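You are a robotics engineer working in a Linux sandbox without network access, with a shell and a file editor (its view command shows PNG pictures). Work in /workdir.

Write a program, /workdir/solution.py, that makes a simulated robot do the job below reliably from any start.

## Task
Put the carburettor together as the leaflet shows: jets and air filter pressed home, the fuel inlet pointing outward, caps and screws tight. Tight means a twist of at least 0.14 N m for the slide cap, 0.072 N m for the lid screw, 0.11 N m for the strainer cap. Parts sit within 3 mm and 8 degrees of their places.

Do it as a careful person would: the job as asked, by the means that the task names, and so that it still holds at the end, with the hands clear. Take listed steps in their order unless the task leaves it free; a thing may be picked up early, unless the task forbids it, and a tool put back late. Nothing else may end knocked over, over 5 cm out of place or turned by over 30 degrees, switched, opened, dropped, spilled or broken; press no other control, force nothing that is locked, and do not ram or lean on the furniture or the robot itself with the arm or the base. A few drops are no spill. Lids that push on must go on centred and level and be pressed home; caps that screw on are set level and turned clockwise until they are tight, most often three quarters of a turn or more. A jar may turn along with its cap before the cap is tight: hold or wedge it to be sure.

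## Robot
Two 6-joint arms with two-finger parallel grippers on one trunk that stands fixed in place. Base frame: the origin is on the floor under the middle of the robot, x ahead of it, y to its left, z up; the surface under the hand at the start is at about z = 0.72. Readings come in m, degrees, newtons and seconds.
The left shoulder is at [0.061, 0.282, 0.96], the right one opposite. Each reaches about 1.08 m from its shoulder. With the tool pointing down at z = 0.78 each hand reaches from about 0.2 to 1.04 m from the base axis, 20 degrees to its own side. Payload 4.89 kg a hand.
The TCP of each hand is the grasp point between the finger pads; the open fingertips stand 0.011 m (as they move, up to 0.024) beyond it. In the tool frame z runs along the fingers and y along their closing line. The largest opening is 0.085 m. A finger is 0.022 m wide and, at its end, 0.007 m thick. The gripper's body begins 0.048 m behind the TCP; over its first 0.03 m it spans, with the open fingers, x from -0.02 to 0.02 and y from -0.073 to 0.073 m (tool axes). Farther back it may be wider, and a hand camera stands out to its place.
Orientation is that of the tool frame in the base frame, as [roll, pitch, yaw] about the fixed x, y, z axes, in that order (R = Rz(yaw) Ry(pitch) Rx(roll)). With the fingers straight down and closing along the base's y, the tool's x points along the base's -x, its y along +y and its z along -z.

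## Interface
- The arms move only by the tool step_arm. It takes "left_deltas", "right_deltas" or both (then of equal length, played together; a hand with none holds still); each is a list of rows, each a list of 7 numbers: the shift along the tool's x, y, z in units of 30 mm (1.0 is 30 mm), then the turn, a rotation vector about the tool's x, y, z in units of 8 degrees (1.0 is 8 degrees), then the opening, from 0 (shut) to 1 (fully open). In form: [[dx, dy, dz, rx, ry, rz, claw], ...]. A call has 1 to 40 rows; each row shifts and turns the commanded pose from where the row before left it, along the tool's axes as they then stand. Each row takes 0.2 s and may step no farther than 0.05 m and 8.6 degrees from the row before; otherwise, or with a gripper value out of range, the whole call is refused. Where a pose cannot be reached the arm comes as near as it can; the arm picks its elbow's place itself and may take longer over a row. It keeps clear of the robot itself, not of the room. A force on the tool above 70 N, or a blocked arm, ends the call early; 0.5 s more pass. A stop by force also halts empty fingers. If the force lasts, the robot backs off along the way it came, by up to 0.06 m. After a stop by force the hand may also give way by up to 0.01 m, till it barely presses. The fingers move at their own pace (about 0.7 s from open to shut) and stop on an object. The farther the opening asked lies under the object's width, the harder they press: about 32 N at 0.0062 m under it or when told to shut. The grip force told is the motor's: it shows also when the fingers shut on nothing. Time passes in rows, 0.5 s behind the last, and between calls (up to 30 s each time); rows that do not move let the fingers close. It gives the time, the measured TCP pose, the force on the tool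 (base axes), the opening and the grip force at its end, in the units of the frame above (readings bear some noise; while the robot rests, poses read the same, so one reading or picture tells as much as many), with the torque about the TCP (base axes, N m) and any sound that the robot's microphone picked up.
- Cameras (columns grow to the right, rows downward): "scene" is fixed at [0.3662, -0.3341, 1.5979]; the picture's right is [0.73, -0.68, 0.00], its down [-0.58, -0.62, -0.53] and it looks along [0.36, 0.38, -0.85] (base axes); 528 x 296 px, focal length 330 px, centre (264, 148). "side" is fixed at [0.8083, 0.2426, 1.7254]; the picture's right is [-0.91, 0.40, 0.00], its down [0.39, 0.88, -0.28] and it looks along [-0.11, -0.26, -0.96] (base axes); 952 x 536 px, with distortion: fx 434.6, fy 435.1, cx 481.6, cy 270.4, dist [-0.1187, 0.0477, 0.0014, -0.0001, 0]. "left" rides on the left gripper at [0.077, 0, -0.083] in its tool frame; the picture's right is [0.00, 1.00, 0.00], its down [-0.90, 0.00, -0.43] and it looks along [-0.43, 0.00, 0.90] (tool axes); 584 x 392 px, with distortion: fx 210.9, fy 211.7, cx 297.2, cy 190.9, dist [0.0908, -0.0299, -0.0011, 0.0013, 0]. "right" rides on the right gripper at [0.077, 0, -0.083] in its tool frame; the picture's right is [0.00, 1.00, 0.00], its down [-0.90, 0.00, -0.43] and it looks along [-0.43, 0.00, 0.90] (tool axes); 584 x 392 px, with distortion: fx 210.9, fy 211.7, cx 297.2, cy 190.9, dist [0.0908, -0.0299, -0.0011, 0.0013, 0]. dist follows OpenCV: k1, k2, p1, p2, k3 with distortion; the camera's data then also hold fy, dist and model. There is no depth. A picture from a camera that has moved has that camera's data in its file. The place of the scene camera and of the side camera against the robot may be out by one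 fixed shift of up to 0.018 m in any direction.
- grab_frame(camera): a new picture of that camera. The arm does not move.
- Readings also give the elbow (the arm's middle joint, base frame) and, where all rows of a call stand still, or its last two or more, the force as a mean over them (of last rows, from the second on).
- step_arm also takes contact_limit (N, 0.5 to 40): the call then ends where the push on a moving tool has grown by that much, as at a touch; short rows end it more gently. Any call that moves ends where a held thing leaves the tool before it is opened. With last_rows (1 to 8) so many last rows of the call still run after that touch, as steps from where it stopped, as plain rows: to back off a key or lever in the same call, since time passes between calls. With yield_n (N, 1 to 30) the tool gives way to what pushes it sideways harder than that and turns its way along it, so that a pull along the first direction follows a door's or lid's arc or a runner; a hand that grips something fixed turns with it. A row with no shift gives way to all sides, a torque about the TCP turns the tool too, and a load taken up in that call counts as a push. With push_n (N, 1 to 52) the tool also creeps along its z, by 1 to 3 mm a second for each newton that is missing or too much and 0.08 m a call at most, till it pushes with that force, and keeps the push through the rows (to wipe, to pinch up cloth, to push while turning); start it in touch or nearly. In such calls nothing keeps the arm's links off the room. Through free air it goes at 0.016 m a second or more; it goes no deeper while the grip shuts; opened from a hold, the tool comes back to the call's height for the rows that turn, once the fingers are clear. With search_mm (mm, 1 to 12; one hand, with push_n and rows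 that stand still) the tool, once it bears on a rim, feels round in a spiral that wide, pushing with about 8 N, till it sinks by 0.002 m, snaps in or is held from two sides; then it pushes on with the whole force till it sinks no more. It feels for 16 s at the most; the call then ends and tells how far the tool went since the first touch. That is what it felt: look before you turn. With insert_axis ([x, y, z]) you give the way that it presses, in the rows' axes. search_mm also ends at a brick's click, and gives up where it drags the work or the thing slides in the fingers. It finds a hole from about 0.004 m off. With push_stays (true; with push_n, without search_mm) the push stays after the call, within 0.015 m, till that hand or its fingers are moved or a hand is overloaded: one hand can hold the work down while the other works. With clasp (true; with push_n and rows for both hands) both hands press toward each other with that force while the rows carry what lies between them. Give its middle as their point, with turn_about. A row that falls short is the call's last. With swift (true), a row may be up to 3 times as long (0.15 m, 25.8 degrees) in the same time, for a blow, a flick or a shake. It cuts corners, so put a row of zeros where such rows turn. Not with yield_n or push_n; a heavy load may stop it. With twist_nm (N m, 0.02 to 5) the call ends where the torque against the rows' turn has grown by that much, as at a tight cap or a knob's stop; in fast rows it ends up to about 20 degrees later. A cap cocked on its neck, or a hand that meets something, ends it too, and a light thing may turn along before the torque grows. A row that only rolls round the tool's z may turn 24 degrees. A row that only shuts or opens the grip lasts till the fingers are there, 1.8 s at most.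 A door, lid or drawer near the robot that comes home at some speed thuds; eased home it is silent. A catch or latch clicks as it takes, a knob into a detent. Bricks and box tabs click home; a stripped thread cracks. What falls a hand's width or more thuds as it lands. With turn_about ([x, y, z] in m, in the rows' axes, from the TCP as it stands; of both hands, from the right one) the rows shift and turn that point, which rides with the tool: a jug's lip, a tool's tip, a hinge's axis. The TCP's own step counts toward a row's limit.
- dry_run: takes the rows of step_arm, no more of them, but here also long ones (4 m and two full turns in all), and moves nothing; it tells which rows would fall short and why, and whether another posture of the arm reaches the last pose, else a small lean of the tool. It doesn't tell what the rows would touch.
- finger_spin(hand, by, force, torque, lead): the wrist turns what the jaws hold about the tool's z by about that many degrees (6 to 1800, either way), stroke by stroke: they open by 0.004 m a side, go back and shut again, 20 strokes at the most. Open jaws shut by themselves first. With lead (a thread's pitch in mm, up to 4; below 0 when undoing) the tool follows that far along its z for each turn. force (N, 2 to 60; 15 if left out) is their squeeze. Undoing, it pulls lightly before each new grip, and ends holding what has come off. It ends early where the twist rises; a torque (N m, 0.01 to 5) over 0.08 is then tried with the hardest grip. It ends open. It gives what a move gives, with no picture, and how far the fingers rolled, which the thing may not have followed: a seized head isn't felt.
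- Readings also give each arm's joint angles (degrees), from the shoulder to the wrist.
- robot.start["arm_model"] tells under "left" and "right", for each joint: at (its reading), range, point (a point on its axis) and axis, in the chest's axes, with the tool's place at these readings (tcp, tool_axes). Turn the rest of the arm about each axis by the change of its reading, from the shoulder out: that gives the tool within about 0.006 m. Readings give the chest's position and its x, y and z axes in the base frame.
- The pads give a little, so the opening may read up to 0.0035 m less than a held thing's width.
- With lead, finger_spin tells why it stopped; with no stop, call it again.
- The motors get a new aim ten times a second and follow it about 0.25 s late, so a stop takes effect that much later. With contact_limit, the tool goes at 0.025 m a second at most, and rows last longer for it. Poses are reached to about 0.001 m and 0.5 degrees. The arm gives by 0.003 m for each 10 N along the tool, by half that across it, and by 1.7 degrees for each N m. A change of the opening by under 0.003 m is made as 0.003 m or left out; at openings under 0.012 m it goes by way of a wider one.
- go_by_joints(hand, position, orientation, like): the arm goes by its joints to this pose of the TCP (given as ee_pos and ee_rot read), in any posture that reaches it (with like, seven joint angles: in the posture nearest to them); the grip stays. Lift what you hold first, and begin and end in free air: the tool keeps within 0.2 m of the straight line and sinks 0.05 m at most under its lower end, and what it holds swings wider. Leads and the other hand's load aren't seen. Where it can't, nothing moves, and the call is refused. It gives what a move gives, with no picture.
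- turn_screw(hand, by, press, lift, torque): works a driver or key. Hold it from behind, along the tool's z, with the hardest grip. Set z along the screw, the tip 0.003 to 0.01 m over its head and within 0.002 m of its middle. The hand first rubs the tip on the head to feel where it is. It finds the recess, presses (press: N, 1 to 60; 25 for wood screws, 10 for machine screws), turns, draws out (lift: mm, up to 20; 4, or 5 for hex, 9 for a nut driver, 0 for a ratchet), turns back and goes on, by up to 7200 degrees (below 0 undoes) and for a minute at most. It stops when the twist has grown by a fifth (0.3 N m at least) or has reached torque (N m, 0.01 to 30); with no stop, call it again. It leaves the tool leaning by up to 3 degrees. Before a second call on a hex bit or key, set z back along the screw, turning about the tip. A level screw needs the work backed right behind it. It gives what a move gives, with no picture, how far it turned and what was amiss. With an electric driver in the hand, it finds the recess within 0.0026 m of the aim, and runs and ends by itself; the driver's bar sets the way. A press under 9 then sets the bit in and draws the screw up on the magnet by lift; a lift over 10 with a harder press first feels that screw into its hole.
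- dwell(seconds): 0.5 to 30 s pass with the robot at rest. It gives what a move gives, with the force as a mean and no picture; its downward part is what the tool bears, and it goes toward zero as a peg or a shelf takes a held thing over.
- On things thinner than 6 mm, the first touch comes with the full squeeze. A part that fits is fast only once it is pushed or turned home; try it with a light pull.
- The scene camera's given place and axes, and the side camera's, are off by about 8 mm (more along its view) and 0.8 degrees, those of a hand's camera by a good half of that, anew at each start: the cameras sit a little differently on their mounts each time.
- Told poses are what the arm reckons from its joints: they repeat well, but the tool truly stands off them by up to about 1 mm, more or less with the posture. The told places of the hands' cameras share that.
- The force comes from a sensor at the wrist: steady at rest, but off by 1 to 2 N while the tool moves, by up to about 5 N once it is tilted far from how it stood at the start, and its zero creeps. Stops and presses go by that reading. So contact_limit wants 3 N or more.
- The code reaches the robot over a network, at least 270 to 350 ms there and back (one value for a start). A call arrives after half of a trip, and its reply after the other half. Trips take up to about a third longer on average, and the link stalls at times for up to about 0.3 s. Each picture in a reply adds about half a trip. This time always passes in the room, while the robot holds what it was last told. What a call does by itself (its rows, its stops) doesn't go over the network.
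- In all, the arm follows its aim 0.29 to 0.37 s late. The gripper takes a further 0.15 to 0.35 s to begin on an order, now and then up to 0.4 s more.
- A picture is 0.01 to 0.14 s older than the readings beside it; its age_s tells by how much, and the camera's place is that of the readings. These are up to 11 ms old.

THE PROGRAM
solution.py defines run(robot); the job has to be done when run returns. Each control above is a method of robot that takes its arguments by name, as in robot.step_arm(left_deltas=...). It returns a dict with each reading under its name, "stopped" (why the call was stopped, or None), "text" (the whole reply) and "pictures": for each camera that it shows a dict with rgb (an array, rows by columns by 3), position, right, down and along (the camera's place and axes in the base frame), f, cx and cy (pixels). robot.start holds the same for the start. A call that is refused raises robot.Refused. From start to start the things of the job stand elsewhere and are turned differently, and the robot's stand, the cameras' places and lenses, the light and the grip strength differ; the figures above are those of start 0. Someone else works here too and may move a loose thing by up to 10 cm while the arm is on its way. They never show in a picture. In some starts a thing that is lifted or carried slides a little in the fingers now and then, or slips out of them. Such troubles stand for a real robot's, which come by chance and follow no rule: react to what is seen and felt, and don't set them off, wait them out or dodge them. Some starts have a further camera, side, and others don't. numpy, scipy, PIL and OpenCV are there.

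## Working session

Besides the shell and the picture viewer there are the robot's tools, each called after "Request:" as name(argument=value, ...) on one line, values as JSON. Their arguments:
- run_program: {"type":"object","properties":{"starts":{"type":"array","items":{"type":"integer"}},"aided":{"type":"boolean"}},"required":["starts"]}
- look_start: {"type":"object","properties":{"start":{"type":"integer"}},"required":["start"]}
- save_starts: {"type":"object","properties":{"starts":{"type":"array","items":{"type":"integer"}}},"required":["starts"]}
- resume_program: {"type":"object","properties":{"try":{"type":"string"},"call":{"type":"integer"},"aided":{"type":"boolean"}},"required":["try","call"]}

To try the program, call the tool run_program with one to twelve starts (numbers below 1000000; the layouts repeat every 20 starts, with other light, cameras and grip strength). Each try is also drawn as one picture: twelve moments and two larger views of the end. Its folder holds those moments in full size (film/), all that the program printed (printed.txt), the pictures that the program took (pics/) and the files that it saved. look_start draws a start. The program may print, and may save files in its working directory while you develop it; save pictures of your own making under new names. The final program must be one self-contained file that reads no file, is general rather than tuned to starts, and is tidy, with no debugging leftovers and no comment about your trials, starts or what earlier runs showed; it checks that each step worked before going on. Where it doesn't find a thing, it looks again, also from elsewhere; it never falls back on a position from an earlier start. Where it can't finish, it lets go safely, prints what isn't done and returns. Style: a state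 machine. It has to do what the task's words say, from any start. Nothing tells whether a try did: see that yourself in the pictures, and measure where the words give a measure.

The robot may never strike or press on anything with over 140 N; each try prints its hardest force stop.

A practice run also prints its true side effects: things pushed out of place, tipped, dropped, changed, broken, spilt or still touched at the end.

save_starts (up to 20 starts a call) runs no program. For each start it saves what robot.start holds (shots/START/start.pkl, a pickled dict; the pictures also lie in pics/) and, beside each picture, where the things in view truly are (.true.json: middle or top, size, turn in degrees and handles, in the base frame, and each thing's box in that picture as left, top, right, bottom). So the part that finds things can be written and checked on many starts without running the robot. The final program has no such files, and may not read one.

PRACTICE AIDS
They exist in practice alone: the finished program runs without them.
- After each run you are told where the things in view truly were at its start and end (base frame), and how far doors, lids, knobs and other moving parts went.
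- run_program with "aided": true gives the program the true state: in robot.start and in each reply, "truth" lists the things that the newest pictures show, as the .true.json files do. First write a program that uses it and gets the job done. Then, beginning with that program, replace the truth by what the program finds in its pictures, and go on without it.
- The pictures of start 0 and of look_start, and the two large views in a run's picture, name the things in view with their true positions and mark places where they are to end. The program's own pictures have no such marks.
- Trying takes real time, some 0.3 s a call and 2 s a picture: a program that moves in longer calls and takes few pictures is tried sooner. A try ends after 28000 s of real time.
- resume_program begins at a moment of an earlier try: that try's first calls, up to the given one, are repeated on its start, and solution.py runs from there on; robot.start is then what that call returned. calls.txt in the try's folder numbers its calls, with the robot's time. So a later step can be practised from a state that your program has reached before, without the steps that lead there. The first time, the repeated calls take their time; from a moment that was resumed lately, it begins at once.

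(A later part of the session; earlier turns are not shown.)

```bash
cd /workdir && cat src/a_head.py src/b_shapes.py
```

```text
"""Assembles the carburettor in the order of its leaflet.

The hand cameras are calibrated on the carburettor body. Every part is found by fitting a model of
its shape to several pictures, stood upright where needed, measured again in the fingers, fitted by
feel and then checked. Lengths are in metres, except in the shape tables, which are in millimetres.
"""
import copy
import itertools
from dataclasses import dataclass, field

import cv2
import numpy as np
from scipy.optimize import least_squares
from scipy.spatial.transform import Rotation

MM = 0.001
X, Y, Z = np.eye(3)
RANDOM = np.random.default_rng(1)


class Trouble(Exception):
    """A step went wrong in a way that another look and another try may cure."""


# --------------------------------------------------------------------------------------- geometry

def unit(v):
    v = np.asarray(v, float)
    return v / (np.linalg.norm(v, axis=-1, keepdims=True) + 1e-12)


def length(v):
    return np.linalg.norm(v, axis=-1)


def dot(a, b):
    return np.sum(a * b, axis=-1)


def angle(a, b):
    return np.degrees(np.arccos(np.clip(dot(unit(a), unit(b)), -1, 1)))


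def heading(degrees):
    a = np.radians(degrees)
    return np.stack([np.cos(a), np.sin(a), 0 * a], -1)


def turn(axis, degrees):
    return Rotation.from_rotvec(unit(axis) * np.radians(degrees)).as_matrix()


def swing(a, b):
    """The smallest rotation that takes direction a to direction b."""
    axis = np.cross(a, b)
    return turn(axis if length(axis) > 1e-9 else np.cross(a, [0.6, 0.8, 0.0]), angle(a, b))


def frame(z, toward_x):
    """Axes, as columns, with the given z and with x as near as may be to the other direction."""
    z = unit(z)
    y = unit(np.cross(z, toward_x))
    return np.stack([np.cross(y, z), y, z + 0 * y], -1)


class Pose:
    """A rigid placement: position p and axes R."""

    def __init__(self, p=(0, 0, 0), R=np.eye(3)):
        self.p, self.R = np.array(p, float), np.array(R, float)

    def __call__(self, points):
        return np.asarray(points) @ self.R.T + self.p

    def __mul__(self, other):
        return Pose(self(other.p), self.R @ other.R)

    def local(self, points):
        return (np.asarray(points) - self.p) @ self.R

    def inverse(self):
        return Pose(-self.R.T @ self.p, self.R.T)

    def shifted(self, by):
        return Pose(self.p + by, self.R)

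    def nudged(self, step):
        """Moved by step[:3] and turned in place by the rotation vector step[3:]."""
        return Pose(self.p + step[:3], Rotation.from_rotvec(step[3:]).as_matrix() @ self.R)

    def step_to(self, other):
        return np.r_[other.p - self.p, Rotation.from_matrix(other.R @ self.R.T).as_rotvec()]

    @property
    def axis(self):
        return self.R[:, 2]


# ----------------------------------------------------------------------------------------- shapes

NOTHING, BRASS, GREY, CREAM, RED, GREEN, WOOD, DARK = range(8)


class Piece:
    """A flat section drawn out from z0 to z1: a disc or ring, a box, or the two-eared flange."""

    EAR_SPAN, EAR_RADIUS = 30 * MM, 6.5 * MM

    def __init__(self, kind, size, z0, z1, colour, bore=0.0, at=(0, 0, 0), along=Z, edges=True, mouths=(1,),
                 bore_span=(-999, 999), bevel=0.0):
        self.kind, self.size, self.bevel = kind, np.multiply(size, MM), bevel * MM
        self.bore, self.bore_span = bore * MM, np.multiply(bore_span, MM)
        self.z0, self.z1, self.colour, self.edges = z0 * MM, z1 * MM, colour, edges
        self.pose = Pose(np.multiply(at, MM), swing(Z, along))
        self.mouths = [(self.z0, self.z1)[end] for end in mouths]
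        self.rings = {}
        self.cage = self.skin(max(4 * MM, np.max(self.size) / 8))

    def distance(self, points):
        """Distance to the surface, below zero inside."""
        q = self.pose.local(points)
        x, y = np.abs(q[..., 0]), np.abs(q[..., 1])
        if self.kind == "box":
            a, b = x - self.size[0], y - self.size[1]
            d = np.hypot(np.maximum(a, 0), np.maximum(b, 0)) + np.minimum(np.maximum(a, b), 0)
        elif self.kind == "flange":
            s = (self.size[0] - self.EAR_RADIUS) / self.EAR_SPAN
            t = np.clip(x - y * s / np.sqrt(1 - s * s), 0, self.EAR_SPAN)
            d = np.hypot(x - t, y) - (self.size[0] - s * t)
            d = np.maximum(d, self.size[1] - np.hypot(x - self.EAR_SPAN, y))
        else:
            d = np.hypot(x, y) - self.size
        z = q[..., 2]
        d, h = d + self.bevel, np.maximum(self.z0 - z, z - self.z1) + self.bevel
        d = np.hypot(np.maximum(d, 0), np.maximum(h, 0)) + np.minimum(np.maximum(d, h), 0) - self.bevel
        if self.bore:
            low, high = self.bore_span
            d = np.maximum(d, np.minimum(self.bore - np.hypot(x, y), np.minimum(z - low, high - z)))
        return d

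    def loops(self, spacing):
        """The section's outlines as (points, outward normals, is a hole)."""
        if spacing not in self.rings:
            self.rings[spacing] = self.trace(spacing)
        return self.rings[spacing]

    def trace(self, spacing):
        def hull(centres, radii):
            n = heading(np.arange(0.25, 360, 0.5))
            k = np.argmax(n @ centres.T + radii, 1)
            ring = centres[k] + n * radii[k, None]
            ring = np.vstack([ring, ring[:1]])
            run = np.r_[0, np.cumsum(length(np.diff(ring, axis=0)) + 1e-9)]
            at = np.linspace(0, run[-1], max(12, int(run[-1] / spacing)), endpoint=False) + 1e-4
            before, after = (np.stack([np.interp(at + e, run, c) for c in ring.T], -1) for e in (0, 1e-4))
            return before, np.cross(unit(after - before), Z)

        holes = [(0 * X, self.bore)] if self.bore else []
        if self.kind == "box":
            outer = hull(self.corners(), np.full(4, 1e-5))
        elif self.kind == "flange":
            ears = np.outer([0, -1, 1], X * self.EAR_SPAN)
            outer = hull(ears, np.array([self.size[0], self.EAR_RADIUS, self.EAR_RADIUS]))
            holes += [(ear, self.size[1]) for ear in ears[1:]]
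        else:
            outer = hull(np.zeros((1, 3)), np.array([self.size]))
        inner = [hull(centre[None], np.array([radius])) for centre, radius in holes]
        return [(*outer, False)] + [(points, -normals, True) for points, normals in inner]

    def skin(self, spacing):
        """Points spread over the outer wall."""
        levels = np.linspace(self.z0, self.z1, 2 + int((self.z1 - self.z0) / spacing))
        ring = self.loops(spacing)[0][0]
        if self.kind == "box":
            ring = np.vstack([ring, self.corners()])
        return self.pose((ring + levels[:, None, None] * Z).reshape(-1, 3))

    def corners(self):
        return np.array(list(itertools.product((-1, 1), (-1, 1), (0,)))) * np.r_[self.size, 0]

    def contours(self, eye, spacing):
        """Points and tangents of the rims and side lines that may show as edges from the eye."""
        eye = self.pose.local(eye)
        points, tangents = [], []
        for ring, normals, is_hole in self.loops(spacing):
            for z, outward in ((self.z0, -Z), (self.z1, Z)):
                sight = eye - ring - z * Z
                endwise, sideways = dot(sight, outward)[:, None], dot(sight, normals)[:, None]
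                grazed = np.where(endwise * sideways < 0, abs(endwise) * normals + abs(sideways) * outward,
                                  normals + outward)
                if not is_hole or (endwise[0] > 0 and z in self.mouths):
                    points.append(ring + z * Z + (0 if is_hole else self.bevel) * (unit(grazed) - normals - outward))
                    tangents.append(np.cross(Z, normals))
        ring, normals, _ = self.loops(spacing / 8)[0]
        facing = dot(eye - ring, normals) > 0
        levels = np.arange(self.z0 + self.bevel + spacing / 2, self.z1 - self.bevel, spacing)
        for corner in ring[facing != np.roll(facing, 1)]:
            points.append(corner + levels[:, None] * Z)
            tangents.append(np.tile(Z, (len(levels), 1)))
        return self.pose(np.vstack(points)), np.vstack(tangents) @ self.pose.R.T


def disc(diameter, z0, z1, colour, bore=0.0, **more):
    return Piece("disc", diameter / 2, z0, z1, colour, bore / 2, **more)


def box(x, y, z, colour=DARK, **more):
    size, middle = (np.ptp(x) / 2, np.ptp(y) / 2), (np.mean(x), np.mean(y), 0)
    return Piece("box", size, min(z), max(z), colour, at=middle, **more)


def flange(width, hole, z0, z1, colour, bore=0.0, **more):
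    return Piece("flange", (width / 2, hole / 2), z0, z1, colour, bore / 2, **more)


@dataclass
class Outline:
    """Edge points of a shape seen from one side, with the colours to be expected on both sides."""
    points: np.ndarray
    normals: np.ndarray
    inner: np.ndarray
    outer: np.ndarray

    def __getitem__(self, keep):
        return Outline(self.points[keep], self.normals[keep], self.inner[keep], self.outer[keep])


class Shape:
    """A solid made of pieces. A round one looks alike from all sides of its z axis."""

    def __init__(self, *pieces, is_round=True, spacing=1.5 * MM):
        self.pieces, self.is_round, self.spacing = pieces, is_round, spacing
        self.skin = np.vstack([piece.skin(np.clip(np.max(piece.size) / 3, 2 * MM, max(spacing, 2 * MM)))
                               for piece in pieces])
        self.middle = np.round((self.skin.min(0) + self.skin.max(0)) / 2, 4)
        self.reach = length(self.skin - self.middle).max()
        self.bounds = self.skin.min(0) - 0.03, self.skin.max(0) + 0.03
        self.feelers = self.skin[RANDOM.permutation(len(self.skin))[:400]]
        self.outlines = {}

    def distance(self, points):
        return np.min([piece.distance(points) for piece in self.pieces], 0)

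    def gap_to(self, points):
        """The distance to the nearest of the points, up to 3 cm."""
        near = points[np.all((points > self.bounds[0]) & (points < self.bounds[1]), 1)]
        return min(0.03, self.distance(near).min()) if len(near) else 0.03

    def cast(self, eye, targets):
        """For rays from the eye through the targets: the range and colour of the first surface."""
        rays = unit(targets - eye)
        centre = dot(self.middle - eye, rays)
        ranges, colours = np.maximum(centre - self.reach, 0.01), np.full(len(rays), NOTHING)
        live = np.flatnonzero(length(eye + rays * centre[:, None] - self.middle) < self.reach)
        while len(live):
            gaps = np.array([piece.distance(eye + rays[live] * ranges[live, None]) for piece in self.pieces])
            hit = gaps.min(0) < 0
            colours[live[hit]] = np.array([piece.colour for piece in self.pieces])[gaps.argmin(0)[hit]]
            ranges[live] += np.where(hit, 0, np.maximum(gaps.min(0), 0.6 * MM))
            live = live[~hit & (ranges[live] < centre[live] + self.reach)]
        return np.where(colours == NOTHING, np.inf, ranges), colours

    def outline(self, eye):
        """The edges that show from the eye, which is given in the shape's own axes."""
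        found = [piece.contours(eye, self.spacing) for piece in self.pieces if piece.edges]
        points, tangents = (np.vstack(column) for column in zip(*found))
        normals = unit(np.cross(tangents, points - eye))
        depth = length(points - eye)
        near = np.maximum(*[self.cast(eye, points + s * 0.2 * MM * normals)[0] for s in (-1, 1)])
        keep = (near > depth - 1.2 * MM) & (self.distance(points) > -0.2 * MM)
        points, normals, silhouette = points[keep], normals[keep], np.isinf(near[keep])
        (_, inner), (_, outer) = (self.cast(eye, points + s * 0.9 * MM * normals) for s in (-1, 1))
        flip = inner == NOTHING
        found = Outline(points, np.where(flip[:, None], -normals, normals),
                        np.where(flip, outer, inner), np.where(flip, inner, outer))
        return found[(found.inner != NOTHING) & (silhouette | (found.outer != NOTHING))]

    def stock_outline(self, key, count=60):
        """Points, normals, colours and relative length of the outline from a direction on a coarse grid."""
        if key not in self.outlines:
            polar, bearing = np.radians(10 * key[0] + 5), 20 * key[1]
            whole = self.outline(self.middle + 0.17 * (np.sin(polar) * heading(bearing) + np.cos(polar) * Z))
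            weight = np.cumsum(np.where(whole.outer == whole.inner, 0.5, 1.0))
            few = whole[np.searchsorted(weight, (np.arange(count) + 0.5) * weight[-1] / count)]
            extent = weight[-1] * self.spacing / (2 * np.pi * self.reach)
            self.outlines[key] = (np.float32(few.points - self.middle), np.float32(few.normals), few.inner, extent)
        return self.outlines[key]


SLIDE = Shape(disc(19, 0, 36, BRASS, bore=12.2, bore_span=(14, 99), bevel=1))
SPRING = Shape(disc(11, 0, 32, GREY, bore=8.5, mouths=(0, 1), bevel=0.5))
SLIDE_CAP = Shape(disc(34, 0, 13.5, GREY, bore=25, bore_span=(-1, 11), mouths=(0,), bevel=1.5),
                  disc(8.8, 13.5, 22, BRASS))
MAIN_JET = Shape(disc(5.3, 0, 23, BRASS, bevel=1), disc(11, 23, 37, BRASS, bevel=1))
IDLE_JET = Shape(disc(4, 0, 16, BRASS, bevel=0.7), disc(8, 16, 29, BRASS, bevel=0.7))
FLOAT = Shape(disc(30, 0, 25, CREAM, bevel=2), disc(3, 25, 34, BRASS))
GASKET = Shape(flange(48, 5.5, 0, 1.5, RED, bore=36.5), is_round=False)
LID = Shape(flange(48, 5, 0, 4, GREY), disc(41, 1, 9, GREY, bevel=2), disc(22, 9, 23, GREY),
            disc(18, 23, 32, GREY, bore=13), disc(6, 11, 32, BRASS, at=(0, 0, 16), along=Y, bevel=1), is_round=False)
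SCREW = Shape(disc(4, 0, 13, GREY, bevel=0.5), disc(9, 12.5, 15.5, GREY), disc(8.6, 12.6, 17.6, GREY, bevel=2.3),
              spacing=MM)
STRAINER = Shape(disc(12, 0, 2, CREAM, bevel=0.4), disc(11, 2, 18, GREY), disc(12, 18, 20, CREAM, bevel=0.4))
STRAINER_CAP = Shape(disc(26, 0, 19, BRASS, bore=19, bore_span=(-1, 16), mouths=(0,), bevel=1.3))
FILTER = Shape(disc(34, 0, 14, DARK), disc(56, 14, 17, GREY, bevel=0.7), disc(53, 17, 40, RED),
               disc(56, 40, 43, GREY, bevel=0.7))
SCREWDRIVER = Shape(disc(4.6, 0, 18, DARK, bevel=2.2), disc(5, 16, 102, GREY), disc(24.5, 101, 128, GREEN, bevel=4),
                    disc(27, 127, 140, DARK), disc(30, 140, 153, DARK), disc(32, 153, 189, DARK),
                    disc(32, 180, 204, GREEN, bevel=9), spacing=2 * MM)

# The body's origin lies on the board under the slide's tower; x points to the leaflet, y to the chamber.
CHAMBER, INTAKE, MAIN_BOSS, IDLE_BOSS = (0, 54, 0), (-52, 0, 0), (14, -34, 0), (-14, -34, 0)
BODY = Shape(
    box((-72, 72), (-90, 90), (0, 8), GREEN), box((41, 49), (-25, 25), (8, 68), GREEN),
    disc(24.2, 77, 85.5, GREY, bore=19.6), disc(27, 25, 77, GREY, bore=19.6, mouths=()),
    flange(48, 4.7, 67, 73.3, GREY, bore=34, at=CHAMBER), disc(35.6, 73.3, 76.8, GREY, bore=32, at=CHAMBER),
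    disc(38, 25, 67, GREY, bore=32, at=CHAMBER, mouths=()),
    disc(15.2, 30, 64.5, GREY, bore=5.8, at=MAIN_BOSS), disc(15.2, 30, 64.5, GREY, bore=4.2, at=IDLE_BOSS),
    disc(27.2, 40, 72.3, GREY, bore=21.8, at=INTAKE),
    disc(27, -55, 41, GREY, at=(0, 0, 40), along=X, edges=False),
    box((-22, 22), (-42, 36), (20, 30), GREY, edges=False), box((-21, 21), (-82, -48), (7, 8), GREY, edges=False),
    is_round=False, spacing=2 * MM)
FITTINGS = [Shape(piece) for piece in (
    disc(14, 0, 25, WOOD, at=(-5, -150, 0)), disc(11, 0, 17, WOOD, at=(-5, -200, 0)),
    disc(22, 0, 7, WOOD, at=(65, -205, 0)), disc(23, 0, 6, WOOD, at=(-35, 250, 0)),
    disc(17.5, 0, 6, WOOD, at=(-35, 150, 0)), disc(17.5, 0, 6, WOOD, at=(-35, 195, 0)),
    box((26, 34), (210, 240), (0, 12), WOOD), box((66, 74), (210, 240), (0, 12), WOOD),
    box((-82, -72), (-20, 20), (0, 7), WOOD), box((72, 82), (-20, 20), (0, 7), WOOD),
    box((-20, 20), (-100, -90), (0, 7), WOOD), box((-20, 20), (90, 100), (0, 7), WOOD))]
BOARD = box((-150, 120), (-390, 390), (-12, 0), WOOD)
BENCH = box((-400, 600), (-1200, 560), (-100, -12))
WALL = box((-900, 900), (552, 700), (-100, 1500))
CLUTTER = [box((-290, -50), (-1200, -470), (-12, 195)), box((-50, 500), (-1200, -520), (-12, 135)),
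           box((-290, 500), (-1200, -600), (-12, 255))]
LEAFLET = box((0, 100), (-212, 212), (-2, 308))
LEAFLET_SHAPE = Shape(LEAFLET, spacing=50 * MM)
BOARD_THICKNESS = 12 * MM
LEAFLET_LEAN = 30


def finger_reach(width):
    """How far the fingertips stand beyond the TCP at this opening."""
    return np.sqrt((57.5 * MM) ** 2 - (width / 2 - 5.7 * MM) ** 2) - 33 * MM


def gripper(width, known={}):
    """The gripper in the tool frame, from the pads back to the wrist, with the camera last."""
    half = round(width / MM) / 2
    if half not in known:
        end = finger_reach(2 * half * MM) / MM
        finger = [((-11, 11), (half, half + 7.5), (end - 38, end)),
                  ((-10, 10), (half, half + 13.5), (end - 38, end - 7)),
                  ((-14, 14), (half, half + 32), (end - 58, end - 36)),
                  ((-20, 20), (max(half - 8, 0), max(half + 34, 54)), (-60, end - 52))]
        pieces = [box(x, np.multiply(y, side), z) for x, y, z in finger for side in (-1, 1)]
        known[half] = Shape(*pieces, box((-20, 20), (-75, 75), (-98, -48)), disc(78, -200, -75, DARK),
                            box((58, 103), (-21, 21), (-124, -82)), is_round=False, spacing=8 * MM)
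    return known[half]
```

```bash
cd /workdir && cat src/c_vision.py src/d_find.py
```

```text
# ----------------------------------------------------------------------------------------- vision

CHANNEL_WEIGHTS = np.float32([1.0, 3.0, 1.8])


@dataclass
class Solid:
    """A shape in its place."""
    shape: Shape
    pose: Pose

    @property
    def middle(self):
        return self.pose(self.shape.middle)

    @property
    def skin(self):
        return self.pose(self.shape.skin)

    def flipped(self):
        return Solid(self.shape, self.pose * Pose(2 * self.shape.middle, turn(X, 180)))

    def hides(self, eye, points):
        ranges, _ = self.shape.cast(self.pose.local(eye), self.pose.local(points))
        return ranges < length(points - eye) - 0.8 * MM


class View:
    """A picture of a hand camera, white-balanced so that the board's wood has no colour."""

    def __init__(self, picture, mount, wood, tool, width):
        axes = np.transpose([picture["right"], picture["down"], picture["along"]])
        self.told = Pose(picture["position"], Rotation.from_matrix(axes).as_matrix())
        self.pose = self.told * mount
        self.focal = np.array([picture["f"], picture.get("fy", picture["f"])])
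        self.centre = np.array([picture["cx"], picture["cy"]])
        self.lens = np.array(picture.get("dist", np.zeros(5)), float)
        self.rgb = picture["rgb"]
        self.fingers, self.width = Solid(gripper(width), tool), width
        self.clear = self.unmasked(self.fingers.shape.pieces[:9], tool, 5)
        self.balance(wood)

    def unmasked(self, pieces, pose, border=3):
        """Ones where the pieces do not cover the picture."""
        mask = np.ones(self.rgb.shape[:2], np.float32)
        for piece in pieces:
            pixels = self.project(pose(piece.cage), limit=6.0)
            pixels = pixels[pixels[:, 0] > -5000]
            if len(pixels) > 2:
                cv2.fillConvexPoly(mask, cv2.convexHull(np.int32(np.round(pixels))), 0)
        return cv2.erode(mask, np.ones((border, border), np.uint8))

    def without(self, solids):
        """The same view, blind to what the solids cover; wood and green paint cannot pass for a part."""
        other = copy.copy(self)
        for solid in solids:
            pieces = [piece for piece in solid.shape.pieces if piece.colour not in (WOOD, GREEN)]
            other.clear = other.clear * self.unmasked(pieces, solid.pose)
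        return other

    def balance(self, wood):
        """Derives a brightness and two colour channels, in which edges mix linearly."""
        def channels(rgb):
            red, green, blue = cv2.split(rgb.astype(np.float32) / np.float32(wood))
            return cv2.merge([(red + green) / 2, red - green, blue - green])

        self.wood = wood
        self.soft = cv2.GaussianBlur(channels(self.rgb), (0, 0), 0.7)
        unusual = contrast(self.soft, channels(cv2.medianBlur(np.ascontiguousarray(self.rgb), 61)))
        self.unusual = unusual ** 2 / (unusual ** 2 + 0.15)
        self.grains = {}

    def grain(self, blur):
        """Edge strength from 0 to 1, as a vector at twice the edge's angle, spread over blur pixels."""
        if not self.grains:
            across, upward = (cv2.Sobel(self.soft * CHANNEL_WEIGHTS, -1, *order) / 4 for order in ((1, 0), (0, 1)))
            power = dot(across, across) + dot(upward, upward) + 1e-9
            strength = np.sqrt(power) / (self.soft[..., 0] + 0.15)
            strength = np.maximum(strength - 0.7 * cv2.medianBlur(strength, 5).clip(0, 0.06), 0)
            doubled = cv2.merge([dot(across, across) - dot(upward, upward), 2 * dot(across, upward)])
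            self.grains[0] = doubled * (strength / (strength + 0.15) / power)[..., None]
        if blur not in self.grains:
            self.grains[blur] = cv2.GaussianBlur(self.grains[0], (0, 0), blur) * (1 + blur / 4)
        return self.grains[blur]

    def project(self, points, pose=None, limit=3.0):
        q = (pose or self.pose).local(points)
        depth = np.maximum(q[..., 2], 1e-4)
        x, y = q[..., 0] / depth, q[..., 1] / depth
        square = x * x + y * y
        r = np.minimum(square, 2.0)
        k1, k2, p1, p2, k3 = self.lens
        gain = 1 + r * (k1 + r * (k2 + r * k3))
        u = x * gain + 2 * p1 * x * y + p2 * (r + 2 * x * x)
        v = y * gain + 2 * p2 * x * y + p1 * (r + 2 * y * y)
        return np.where((square < limit)[..., None], np.stack([u, v], -1) * self.focal + self.centre, -9999.0)

    def rays(self, pixels):
        matrix = np.array([[self.focal[0], 0, self.centre[0]], [0, self.focal[1], self.centre[1]], [0, 0, 1]])
        flat = cv2.undistortPoints(np.reshape(pixels, (-1, 1, 2)).astype(float), matrix, self.lens)[:, 0]
        return unit(np.c_[flat, np.ones(len(flat))]) @ self.pose.R.T

    def on_level(self, pixels, z):
        rays = self.rays(pixels)
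        return self.pose.p + rays * ((z - self.pose.p[2]) / np.minimum(rays[:, 2], -0.05))[:, None]

    def sees(self, points):
        return sample(self.clear, self.project(points)) > 0.5

    def across(self, points, normals):
        """Where edge points lie in the picture, and the direction across the edge there."""
        pixels = self.project(points)
        along = unit(self.project(points + 1e-4 * np.cross(normals, unit(points - self.pose.p))) - pixels)
        across = np.stack([-along[..., 1], along[..., 0]], -1)
        return pixels, across * np.sign(dot(across, self.project(points + 1e-4 * normals) - pixels))[..., None]


def sample(image, pixels, smooth=cv2.INTER_LINEAR):
    """The image's values at any array of pixel positions; zero outside."""
    flat = np.reshape(pixels, (-1, 2)).astype(np.float32)
    padded = np.pad(flat, ((0, -len(flat) % 512 or 512), (0, 0))).reshape(-1, 512, 2)
    values = cv2.remap(image, padded, None, smooth).reshape(-1, *image.shape[2:])
    return values[:len(flat)].reshape(pixels.shape[:-1] + image.shape[2:])


def contrast(a, b):
    """How far two samples differ for their brightness; colour counts for more, as shadows spare it."""
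    change = (a - b) * CHANNEL_WEIGHTS
    return length(change) / ((a[..., 0] + b[..., 0]) / 2 + 0.15)


@dataclass
class Edges:
    """Edges found in one view for points of a model."""
    view: View
    points: np.ndarray
    found: np.ndarray
    across: np.ndarray
    weight: np.ndarray

    def misses(self, pose, camera=None):
        return dot(self.view.project(pose(self.points), camera) - self.found, self.across) * self.weight


def visible_outline(view, solid, others=()):
    outline = solid.shape.outline(solid.pose.local(view.pose.p))
    points = solid.pose(outline.points)
    height, width = view.clear.shape
    pixels = view.project(points)
    keep = np.all((pixels > 4) & (pixels < [width - 5, height - 5]), 1)
    for other in (view.fingers, *others):
        keep[keep] = ~other.hides(view.pose.p, points[keep])
    return outline[keep]


def find_edges(view, outline, pose, reach):
    """Looks across each edge of the outline, reach pixels to either side, for the picture's own edge."""
    pixels, across = view.across(pose(outline.points), outline.normals @ pose.R.T)
    steps = np.arange(-reach - 0.75, reach + 0.76, 0.25)
    line = sample(view.soft, pixels[:, None] + steps[:, None] * across[:, None], cv2.INTER_CUBIC)
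    change = length((line[:, 4:] - line[:, :-4]) * CHANNEL_WEIGHTS)
    strength = change / (line[:, :, 0].mean(1, keepdims=True) + 0.15)
    middle, offsets = strength[:, 1:-1], steps[3:-3]
    peaks = (middle >= strength[:, :-2]) & (middle > strength[:, 2:])
    merit = peaks * np.sqrt(middle) * np.exp(-0.5 * (offsets / reach) ** 2)
    rows, best = np.arange(len(merit)), merit.argmax(1)
    low, top, high = (strength[rows, best + k] for k in range(3))
    offset = offsets[best] + 0.125 * (high - low) / np.maximum(2 * top - low - high, 1e-6)
    keep = (merit[rows, best] > 0) & (top > 0.03)
    weight = np.sqrt(top / (top + 0.1))
    return Edges(view, outline.points[keep], (pixels + offset[:, None] * across)[keep], across[keep], weight[keep])


def robust_step(misses, spread, drift, scale):
    """Minimises misses(step), heeding outliers little, while drift + step stays within its spread."""
    step = np.zeros(len(spread))
    base = misses(step)
    slopes = np.stack([(misses(1e-5 * e) - base) / 1e-5 for e in np.eye(len(spread))], 1)
    for _ in range(6):
        weight = 1 / (1 + ((base + slopes @ step) / scale) ** 2)
        normal = (slopes.T * weight) @ slopes + np.diag(1 / spread ** 2)
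        step = -np.linalg.solve(normal, (slopes.T * weight) @ base + drift / spread ** 2)
    return step


def spread(shift_mm, turn_degrees):
    return np.r_[np.ones(3) * shift_mm * MM, np.ones(3) * np.radians(turn_degrees)]


def refine(solid, views, freedom, others=(), reaches=(3, 2, 1.5, 1.2)):
    """Fits the solid's pose to the edges in the views; also gives the share of its edges that were found."""
    centre = Pose(solid.shape.middle)
    guess = now = solid.pose * centre
    back = centre.inverse()
    outlines = []
    for count, reach in enumerate(reaches):
        if count % 2 == 0:
            outlines = [visible_outline(view, Solid(solid.shape, now * back), others) for view in views]
        edges = [find_edges(view, outline, now * back, reach) for view, outline in zip(views, outlines)]
        now = now.nudged(robust_step(lambda step: np.concatenate([e.misses(now.nudged(step) * back) for e in edges]),
                                     freedom, guess.step_to(now), 0.3 * reach))
    hits = sum(np.sum(np.abs(e.misses(now * back)) < 0.7 * e.weight) for e in edges)
    return Solid(solid.shape, now * back), hits / max(sum(len(o.points) for o in outlines), 30)


def register(view, body, screens):
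    """Corrects the camera's place by where the picture shows the carburettor body."""
    apparent, share = refine(Solid(BODY, body), [view], spread(1, 0.1), screens, (2.5, 1.5))
    if share > 0.3:
        view.pose = body * apparent.pose.inverse() * view.pose
    return view


def best_match(view, outline, pose, reach):
    """Where an outline's points lie in the picture once it is shifted and scaled onto the edges."""
    def merit(depth, shifts):
        pixels, across = view.across(pose(outline.points) + depth * sight, outline.normals @ pose.R.T)
        at = pixels + shifts[:, None]
        strength = contrast(sample(view.soft, at + across), sample(view.soft, at - across))
        score = np.mean(strength / (strength + 0.25), 1)
        return score.max(), shifts[score.argmax()], at[score.argmax()]

    def grid(half, step):
        return np.array(list(itertools.product(np.arange(-half, half + 0.1, step), repeat=2)))

    sight = unit(pose(outline.points).mean(0) - view.pose.p)
    shift = max((merit(depth, grid(reach, 1.5)) for depth in (-8 * MM, 0, 8 * MM)), key=lambda m: m[0])[1]
    return max((merit(depth, shift + grid(4, 1)) for depth in np.arange(-16, 17, 2) * MM), key=lambda m: m[0])[2]


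def calibrate(views, body, mount):
    """Solves for the camera's seat on the hand and the body's place from views of the body."""
    freedom = np.r_[spread(3, 0.1), spread(20, (0.005, 0.005, 5))]
    for count, reach in enumerate((None, 4, 3, 3, 2, 2, 1.5, 1.5, 1.2, 1.2)):
        if count in (0, 1, 5):
            outlines = [visible_outline(view, Solid(BODY, body)) for view in views]
        if reach is None:
            edges = []
            for view, outline in zip(views, outlines):
                few = outline[::len(outline.points) // 150 + 1]
                points, moved = few.points, best_match(view, few, body, 24)
                edges += [Edges(view, points, moved, np.tile(e, (len(points), 1)), 1.0) for e in np.eye(2)]
        else:
            edges = [find_edges(view, outline, body, reach) for view, outline in zip(views, outlines)]
        drift = np.r_[Pose().step_to(mount), 0, 0, 0, Pose().step_to(body)[3:5], 0]
        step = robust_step(lambda s: np.concatenate([e.misses(body.nudged(s[6:]), e.view.told * mount.nudged(s[:6]))
                                                     for e in edges]), freedom, drift, 0.3 * (reach or 10))
        mount, body = mount.nudged(step[:6]), body.nudged(step[6:])
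        for view in views:
            view.pose = view.told * mount
    misses = np.concatenate([np.abs(e.misses(body)) / e.weight for e in edges])
    return mount, body, np.sum(misses < 0.7) / sum(len(o.points) for o in outlines)


def find_plate(view, level):
    """How clearly the view shows the body's green plate, and the body's rough place."""
    cell = 4 * MM
    xs, ys = np.arange(0.3, 1.0, cell), np.arange(-0.5, 0.5, cell)
    pixels = view.project(np.stack(np.broadcast_arrays(xs[:, None], ys, level + 8 * MM), -1))
    red, green, blue = cv2.split(sample(view.rgb.astype(np.float32), pixels) + 8)
    greenness = np.clip(np.log(green / red) + 0.5 * np.log(green / blue), -0.1, 0.3) * sample(view.clear, pixels)
    cells = np.arange(-32, 33) * cell
    cells = np.stack(np.broadcast_arrays(cells[:, None], cells, 4 * MM), -1)
    found = []
    for yaw in range(-40, 41, 2):
        gap = BODY.pieces[0].distance(cells @ turn(Z, yaw))
        inside, around = gap < 0, (gap > 0) & (gap < 0.03)
        scores = cv2.filter2D(greenness, -1, np.float32(inside / inside.sum() - around / around.sum()))
        i, j = np.unravel_index(scores.argmax(), scores.shape)
        found.append((scores[i, j], Pose((xs[i], ys[j], level), turn(Z, yaw))))
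    return max(found, key=lambda option: option[0])


def wood_colour(views, body):
    """The board's colour as this camera renders it."""
    spots = body(np.array(list(itertools.product(np.arange(-140, 111, 10), np.arange(-250, 251, 10), [0]))) * MM)
    spots = spots[BODY.distance(body.local(spots)) > 0.03]
    return np.median(np.vstack([sample(view.rgb.astype(np.float32), view.project(spots[view.sees(spots)]))
                                for view in views]), 0)


# ---------------------------------------------------------------------------------- finding parts

# The tint of each colour against the wood: red less green, blue less green, and their spreads.
TINTS = np.float32([(0, 0, 9, 9), (0.15, -0.55, 0.22, 0.22), (-0.15, 0.29, 0.1, 0.15), (-0.11, 0.07, 0.08, 0.14),
                    (0.65, 0, 0.3, 0.25), (-0.45, 0, 0.2, 0.25), (0.02, -0.03, 0.07, 0.09), (-0.1, 0.1, 0.2, 0.25)])


def likeness(samples, colour):
    """How well samples of a view match a colour, from 0 to 1."""
    tint = TINTS[colour]
    off = (samples[..., 1:] / (samples[..., :1] + 0.05) - tint[..., :2]) / tint[..., 2:]
    return np.exp(-0.5 * dot(off, off))


class Ground:
    """The height of whatever loose parts may rest on, on a grid around the body."""

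    CORNER, CELL, SIZE = np.array([-0.4, -0.56]), MM, (700, 1120)

    def __init__(self):
        self.heights = np.full(self.SIZE, -BOARD_THICKNESS)
        cells = np.moveaxis(np.indices(self.SIZE), 0, -1) * self.CELL + self.CORNER
        for piece in (BOARD, BODY.pieces[0], *(shape.pieces[0] for shape in FITTINGS)):
            middle = np.full(self.SIZE + (1,), (piece.z0 + piece.z1) / 2)
            self.heights[piece.distance(np.concatenate([cells, middle], -1)) < 0] = piece.z1

    def under(self, points):
        index = np.int32(np.round((points[..., :2] - self.CORNER) / self.CELL))
        return self.heights[np.clip(index[..., 0], 0, self.SIZE[0] - 1), np.clip(index[..., 1], 0, self.SIZE[1] - 1)]

    def rest(self, shape, middles, axes):
        """The middles, in the body's frame, lowered or raised until the shape just touches."""
        skin = middles[:, None] + (shape.feelers - shape.middle) @ np.swapaxes(axes, 1, 2)
        return middles + np.max(self.under(skin) - skin[..., 2], 1)[:, None] * Z


def edge_fit(view, points, normals, colours, blur):
    """For outlines in many poses: how well each point lies on an edge of its colour, and whether it is in sight."""
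    inward = normals * (-(1.4 + blur / 2) * length(view.pose.p - points[:, :1]) / view.focal[0])[..., None]
    pixels, inner = view.project(points), view.project(points + inward)
    x, y = np.moveaxis(unit(inner - pixels), -1, 0)
    grain = sample(view.grain(blur), pixels)
    edge = np.maximum(grain[..., 0] * (x * x - y * y) + grain[..., 1] * 2 * x * y, 0)
    return edge * likeness(sample(view.soft, inner), colours) - 0.1, sample(view.clear, inner)


def resemblance(shape, middles, axes, views, blur=0):
    """For many poses at once, how much more of the shape's edges and colours the views show than chance would."""
    total, weights = np.zeros(len(middles)), 0.3
    for view in views:
        distance = length(view.pose.p - middles)
        toward = (view.pose.p - middles) / distance[:, None]
        local = np.einsum("nij,ni->nj", axes, toward)
        polar = np.minimum(angle(local, Z) // 10, 17)
        bearing = 0 if shape.is_round else np.round(np.degrees(np.arctan2(local[:, 1], local[:, 0])) / 20) % 18
        keys, which = np.unique(np.int32(polar * 18 + bearing), return_inverse=True)
        stock = [shape.stock_outline(divmod(int(key), 18)) for key in keys]
        points, normals, colours, extent = (np.stack(column)[which] for column in zip(*stock))
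        placed = np.swapaxes(frame(axes[..., 2], toward + 1e-6 * X) if shape.is_round else axes, 1, 2)
        fit, seen = edge_fit(view, middles[:, None] + points @ placed, normals @ placed, colours, blur)
        nearness = 0.2 / distance.mean()
        total, weights = total + extent * nearness * np.mean(fit * seen, 1), weights + nearness * seen.mean()
    return total / weights


def best_views(views, point, count=4):
    """The nearest views that show the point."""
    around = point + np.vstack([0 * Z, heading(np.arange(0, 360, 60)) * 8 * MM])
    showing = [view for view in views if np.sum(view.sees(around)) > 3]
    return sorted(showing, key=lambda view: length(view.pose.p - point))[:count]


def likely_spots(kind, views, room, count, around=None):
    """Places, in the body's frame, where the views agree that something of the part's colour stands."""
    xs, ys = np.arange(-0.36, 0.22, 3 * MM), np.arange(-0.48, 0.54, 3 * MM)
    if around:
        (x, y, _), radius = room.body.local(around[0]), around[1]
        xs, ys = (c + np.arange(-radius, radius, 3 * MM) for c in (x, y))
    cells = np.stack(np.broadcast_arrays(xs[:, None], ys, 0.0), -1)
    cells[..., 2] = GROUND.under(cells) + kind.spot_height
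    points = room.body(cells)
    total, seen = np.zeros(cells.shape[:2]), np.zeros(cells.shape[:2])
    for view in views:
        marks = view.unusual * likeness(view.soft, kind.colour) * view.clear
        marks = cv2.GaussianBlur(marks, (0, 0), kind.shape.reach * 250)
        marks -= 0.7 * cv2.blur(marks, (int(kind.shape.reach * 4000),) * 2)
        pixels = view.project(points)
        weight = sample(view.clear, pixels) * (0.2 / length(points - view.pose.p)) ** 4
        total, seen = total + weight * np.sqrt(np.maximum(sample(marks, pixels), 0)), seen + weight
    response = np.float32(total / (seen + 0.3))
    response[(room.leaflet.local(points)[..., 0] > 5 * MM) & (LEAFLET.distance(room.leaflet.local(points)) < 0.01)] = 0
    window = np.ones((2 * int(kind.shape.reach / (4 * MM)) + 1,) * 2, np.uint8)
    peaks = (response == cv2.dilate(response, window)) & (response > 0.1)
    return cells[peaks][np.argsort(-response[peaks])[:count]]


def attitudes(kind, on_edge):
    """Axes in which a part may come to rest; on an edge it may lean any way."""
    tilts = set(kind.tilts) | ({18, 36, 54, 72, 108, 126, 144} if on_edge else set())
    if not kind.shape.is_round:
        tilts = [tilt for tilt in tilts if tilt < 40]
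    spins = [0] if kind.shape.is_round else range(0, 360, 15)
    return np.array([turn(heading(bearing), tilt) @ turn(Z, spin) for tilt in tilts for spin in spins
                     for bearing in np.arange(0, 360, 20 / max(np.sin(np.radians(tilt)), 0.05)
                                              * (1 if kind.shape.is_round else 1.5))])


def match_at(kind, spot, views, room):
    """The best resting pose for the part near a spot, with its score."""
    shape, body = kind.shape, room.body
    views = best_views(views, body(spot))
    if len(views) < 2:
        return 0.0, None

    def scores(middles, axes, slack, using=views):
        middles = GROUND.rest(shape, middles, axes)
        blur = round(slack * view_scale * 2) / 2
        inside_leaflet = LEAFLET.distance(room.leaflet.local(body(middles))) < -3 * MM
        return middles, resemblance(shape, body(middles), body.R @ axes, using, blur) - inside_leaflet

    view_scale = views[0].focal[0] / length(views[0].pose.p - body(spot))
    surroundings = spot + heading(np.arange(0, 360, 20))[:, None] * np.linspace(0, shape.reach, 5)[:, None]
    on_edge = np.ptp(GROUND.under(surroundings)) > 0
    step = max(2 * MM, shape.reach / 6)
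    shifts = np.array(list(itertools.product(range(-3, 4), range(-3, 4), [0]))) * step
    shifts, axes = shifts[length(shifts) < 3.2 * step], attitudes(kind, on_edge)
    middles, axes = np.tile(spot + shifts, (len(axes), 1)), np.repeat(axes, len(shifts), 0)
    score = np.concatenate([scores(middles[k:k + 2000], axes[k:k + 2000], step / 2, views[:2])[1]
                            for k in range(0, len(axes), 2000)])
    best = np.argsort(-score)[:24]
    middles, axes = middles[best], axes[best]
    for shrink, survivors in ((1.0, 16), (0.7, 12), (0.5, 8), (0.35, 6), (0.25, 4), (0.18, 3), (0.12, 2), (0.08, 1)):
        brood = 240 // len(axes)
        jitter = RANDOM.normal(size=(len(axes) * brood, 6)) * shrink * (np.arange(len(axes) * brood) % brood > 0)[:, None]
        twist = Rotation.from_rotvec(jitter[:, 3:] * np.radians([8, 8, 8] if on_edge else [0, 0, 8]))
        axes = twist.as_matrix() @ np.repeat(axes, brood, 0)
        middles, score = scores(np.repeat(middles, brood, 0) + 0.6 * step * jitter[:, :3], axes,
                                max(shrink - 0.25, 0) * step / 2)
        best = score.reshape(-1, brood).argmax(1) + np.arange(0, len(score), brood)
        best = best[np.argsort(-score[best])[:survivors]]
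        middles, axes, score = middles[best], axes[best], score[best]
    return score[0], Solid(shape, body * Pose(middles[0] - axes[0] @ shape.middle, axes[0]))


def track(solid, fingers, views, screens):
    """Finds a held part again; it may have slid or swivelled between the pads. Also gives the share of edges found."""
    tool = fingers.pose
    pivot = tool(finger_reach(0) * Z - 5 * MM * Z)
    outlines = [visible_outline(view, solid, screens) for view in views]
    outlines = [outline[::len(outline.points) // 80 + 1] for outline in outlines]
    usual = np.array([4 * MM, 0.6 * MM, 4 * MM, np.radians(min(10, 5 * MM / solid.shape.reach * 60))])
    steps = np.zeros((1, 4))
    for shrink, blur, survivors in ((1.0, 2, 30), (0.4, 1.5, 20), (0.25, 1, 10), (0.15, 0.5, 5), (0.08, 0, 1)):
        steps = np.repeat(steps, 600 // len(steps), 0)
        steps = np.vstack([np.zeros(4), steps + RANDOM.normal(size=steps.shape) * usual * shrink])
        turns = Rotation.from_rotvec(steps[:, 3:] * tool.R[:, 1]).as_matrix().swapaxes(1, 2)
        shifts = pivot + steps[:, :3] @ tool.R.T
        merit = -0.02 * np.minimum(length(steps / usual * 4), 3)
        for view, outline in zip(views, outlines):
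            if len(outline.points) > 5:
                points = (solid.pose(outline.points) - pivot) @ turns + shifts[:, None]
                merit += edge_fit(view, points, outline.normals @ solid.pose.R.T @ turns, outline.inner, blur)[0].mean(1)
        best = np.argsort(-merit)[:survivors]
        steps, moved = steps[best], Pose(shifts[best[0]], turns[best[0]].T) * Pose(-pivot) * solid.pose
    return refine(Solid(solid.shape, moved), views, spread(1, 1.5), screens, (2, 1.5, 1.2, 1.2))


def openness(solid, views):
    """Above zero where the views show the rim of the solid's bore, below zero where they ought to but do not."""
    piece, evidence = solid.shape.pieces[0], 0.0
    ring, normals, _ = piece.loops(MM)[1]
    outward = solid.pose.axis * (1 if piece.mouths[0] == piece.z1 else -1)
    points = solid.pose(ring + piece.mouths[0] * Z)
    for view in views:
        if angle(outward, view.pose.p - points[0]) < 70 and view.sees(points).all():
            pixels, across = view.across(points, normals @ solid.pose.R.T)
            steps = [sample(view.soft, pixels + k * across) for k in (-1.5, -0.5, 0.5, 1.5)]
            evidence += np.median(np.max([contrast(a, b) for a, b in zip(steps, steps[2:])], 0)) - 0.2
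    return evidence


def find_leaflet(views, guess):
    """Slides and turns the leaflet on the bench until its foot and sides lie on the steps in brightness."""
    def merit(pose, rim, inward):
        points, total = pose(np.stack([rim + step * MM * inward for step in (2, -2, -10)])), 0.0
        for view in views:
            pixels = view.project(points)
            light, seen = sample(view.soft, pixels)[..., 0] + 0.05, sample(view.clear, pixels).min(0)
            total += np.sum(seen * np.clip(np.log(light[0] / light[1:].max(0)), -0.1, 0.4))
        return total

    half = LEAFLET.size[1]
    foot = np.linspace(-0.7 * half * Y, 0.7 * half * Y, 40)
    sides = np.vstack([np.linspace(0.01 * Z, 0.2 * Z, 20) + side * half * Y for side in (-1, 1)])
    for shift, degrees, count in ((3 * MM, 1.5, 14), (0.7 * MM, 0.3, 4)):
        guess = max((guess.nudged(np.r_[i * shift, 0, 0, 0, 0, np.radians(j * degrees)])
                     for i, j in itertools.product(range(-count, count + 1), repeat=2)),
                    key=lambda pose: merit(pose, foot, Z))
    return max((guess.shifted(guess.R[:, 1] * shift) for shift in np.arange(-0.08, 0.08, 2 * MM)),
               key=lambda pose: merit(pose, sides, -np.sign(sides) * Y))


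def find(kind, views, room, around=None, count=8):
    """The best match for a kind of part in the views, with its score."""
    found = [match_at(kind, spot, views, room) for spot in likely_spots(kind, views, room, count, around)]
    score, solid = max(found, key=lambda match: match[0], default=(0.0, None))
    if solid and kind.shape in (SLIDE, STRAINER_CAP):
        solid = max(solid, solid.flipped(), key=lambda way: openness(way, best_views(views, solid.middle)))
    if solid and kind.two_ended and solid.pose.axis[2] < 0:
        solid = solid.flipped()
    return score, solid


GROUND = Ground()
```

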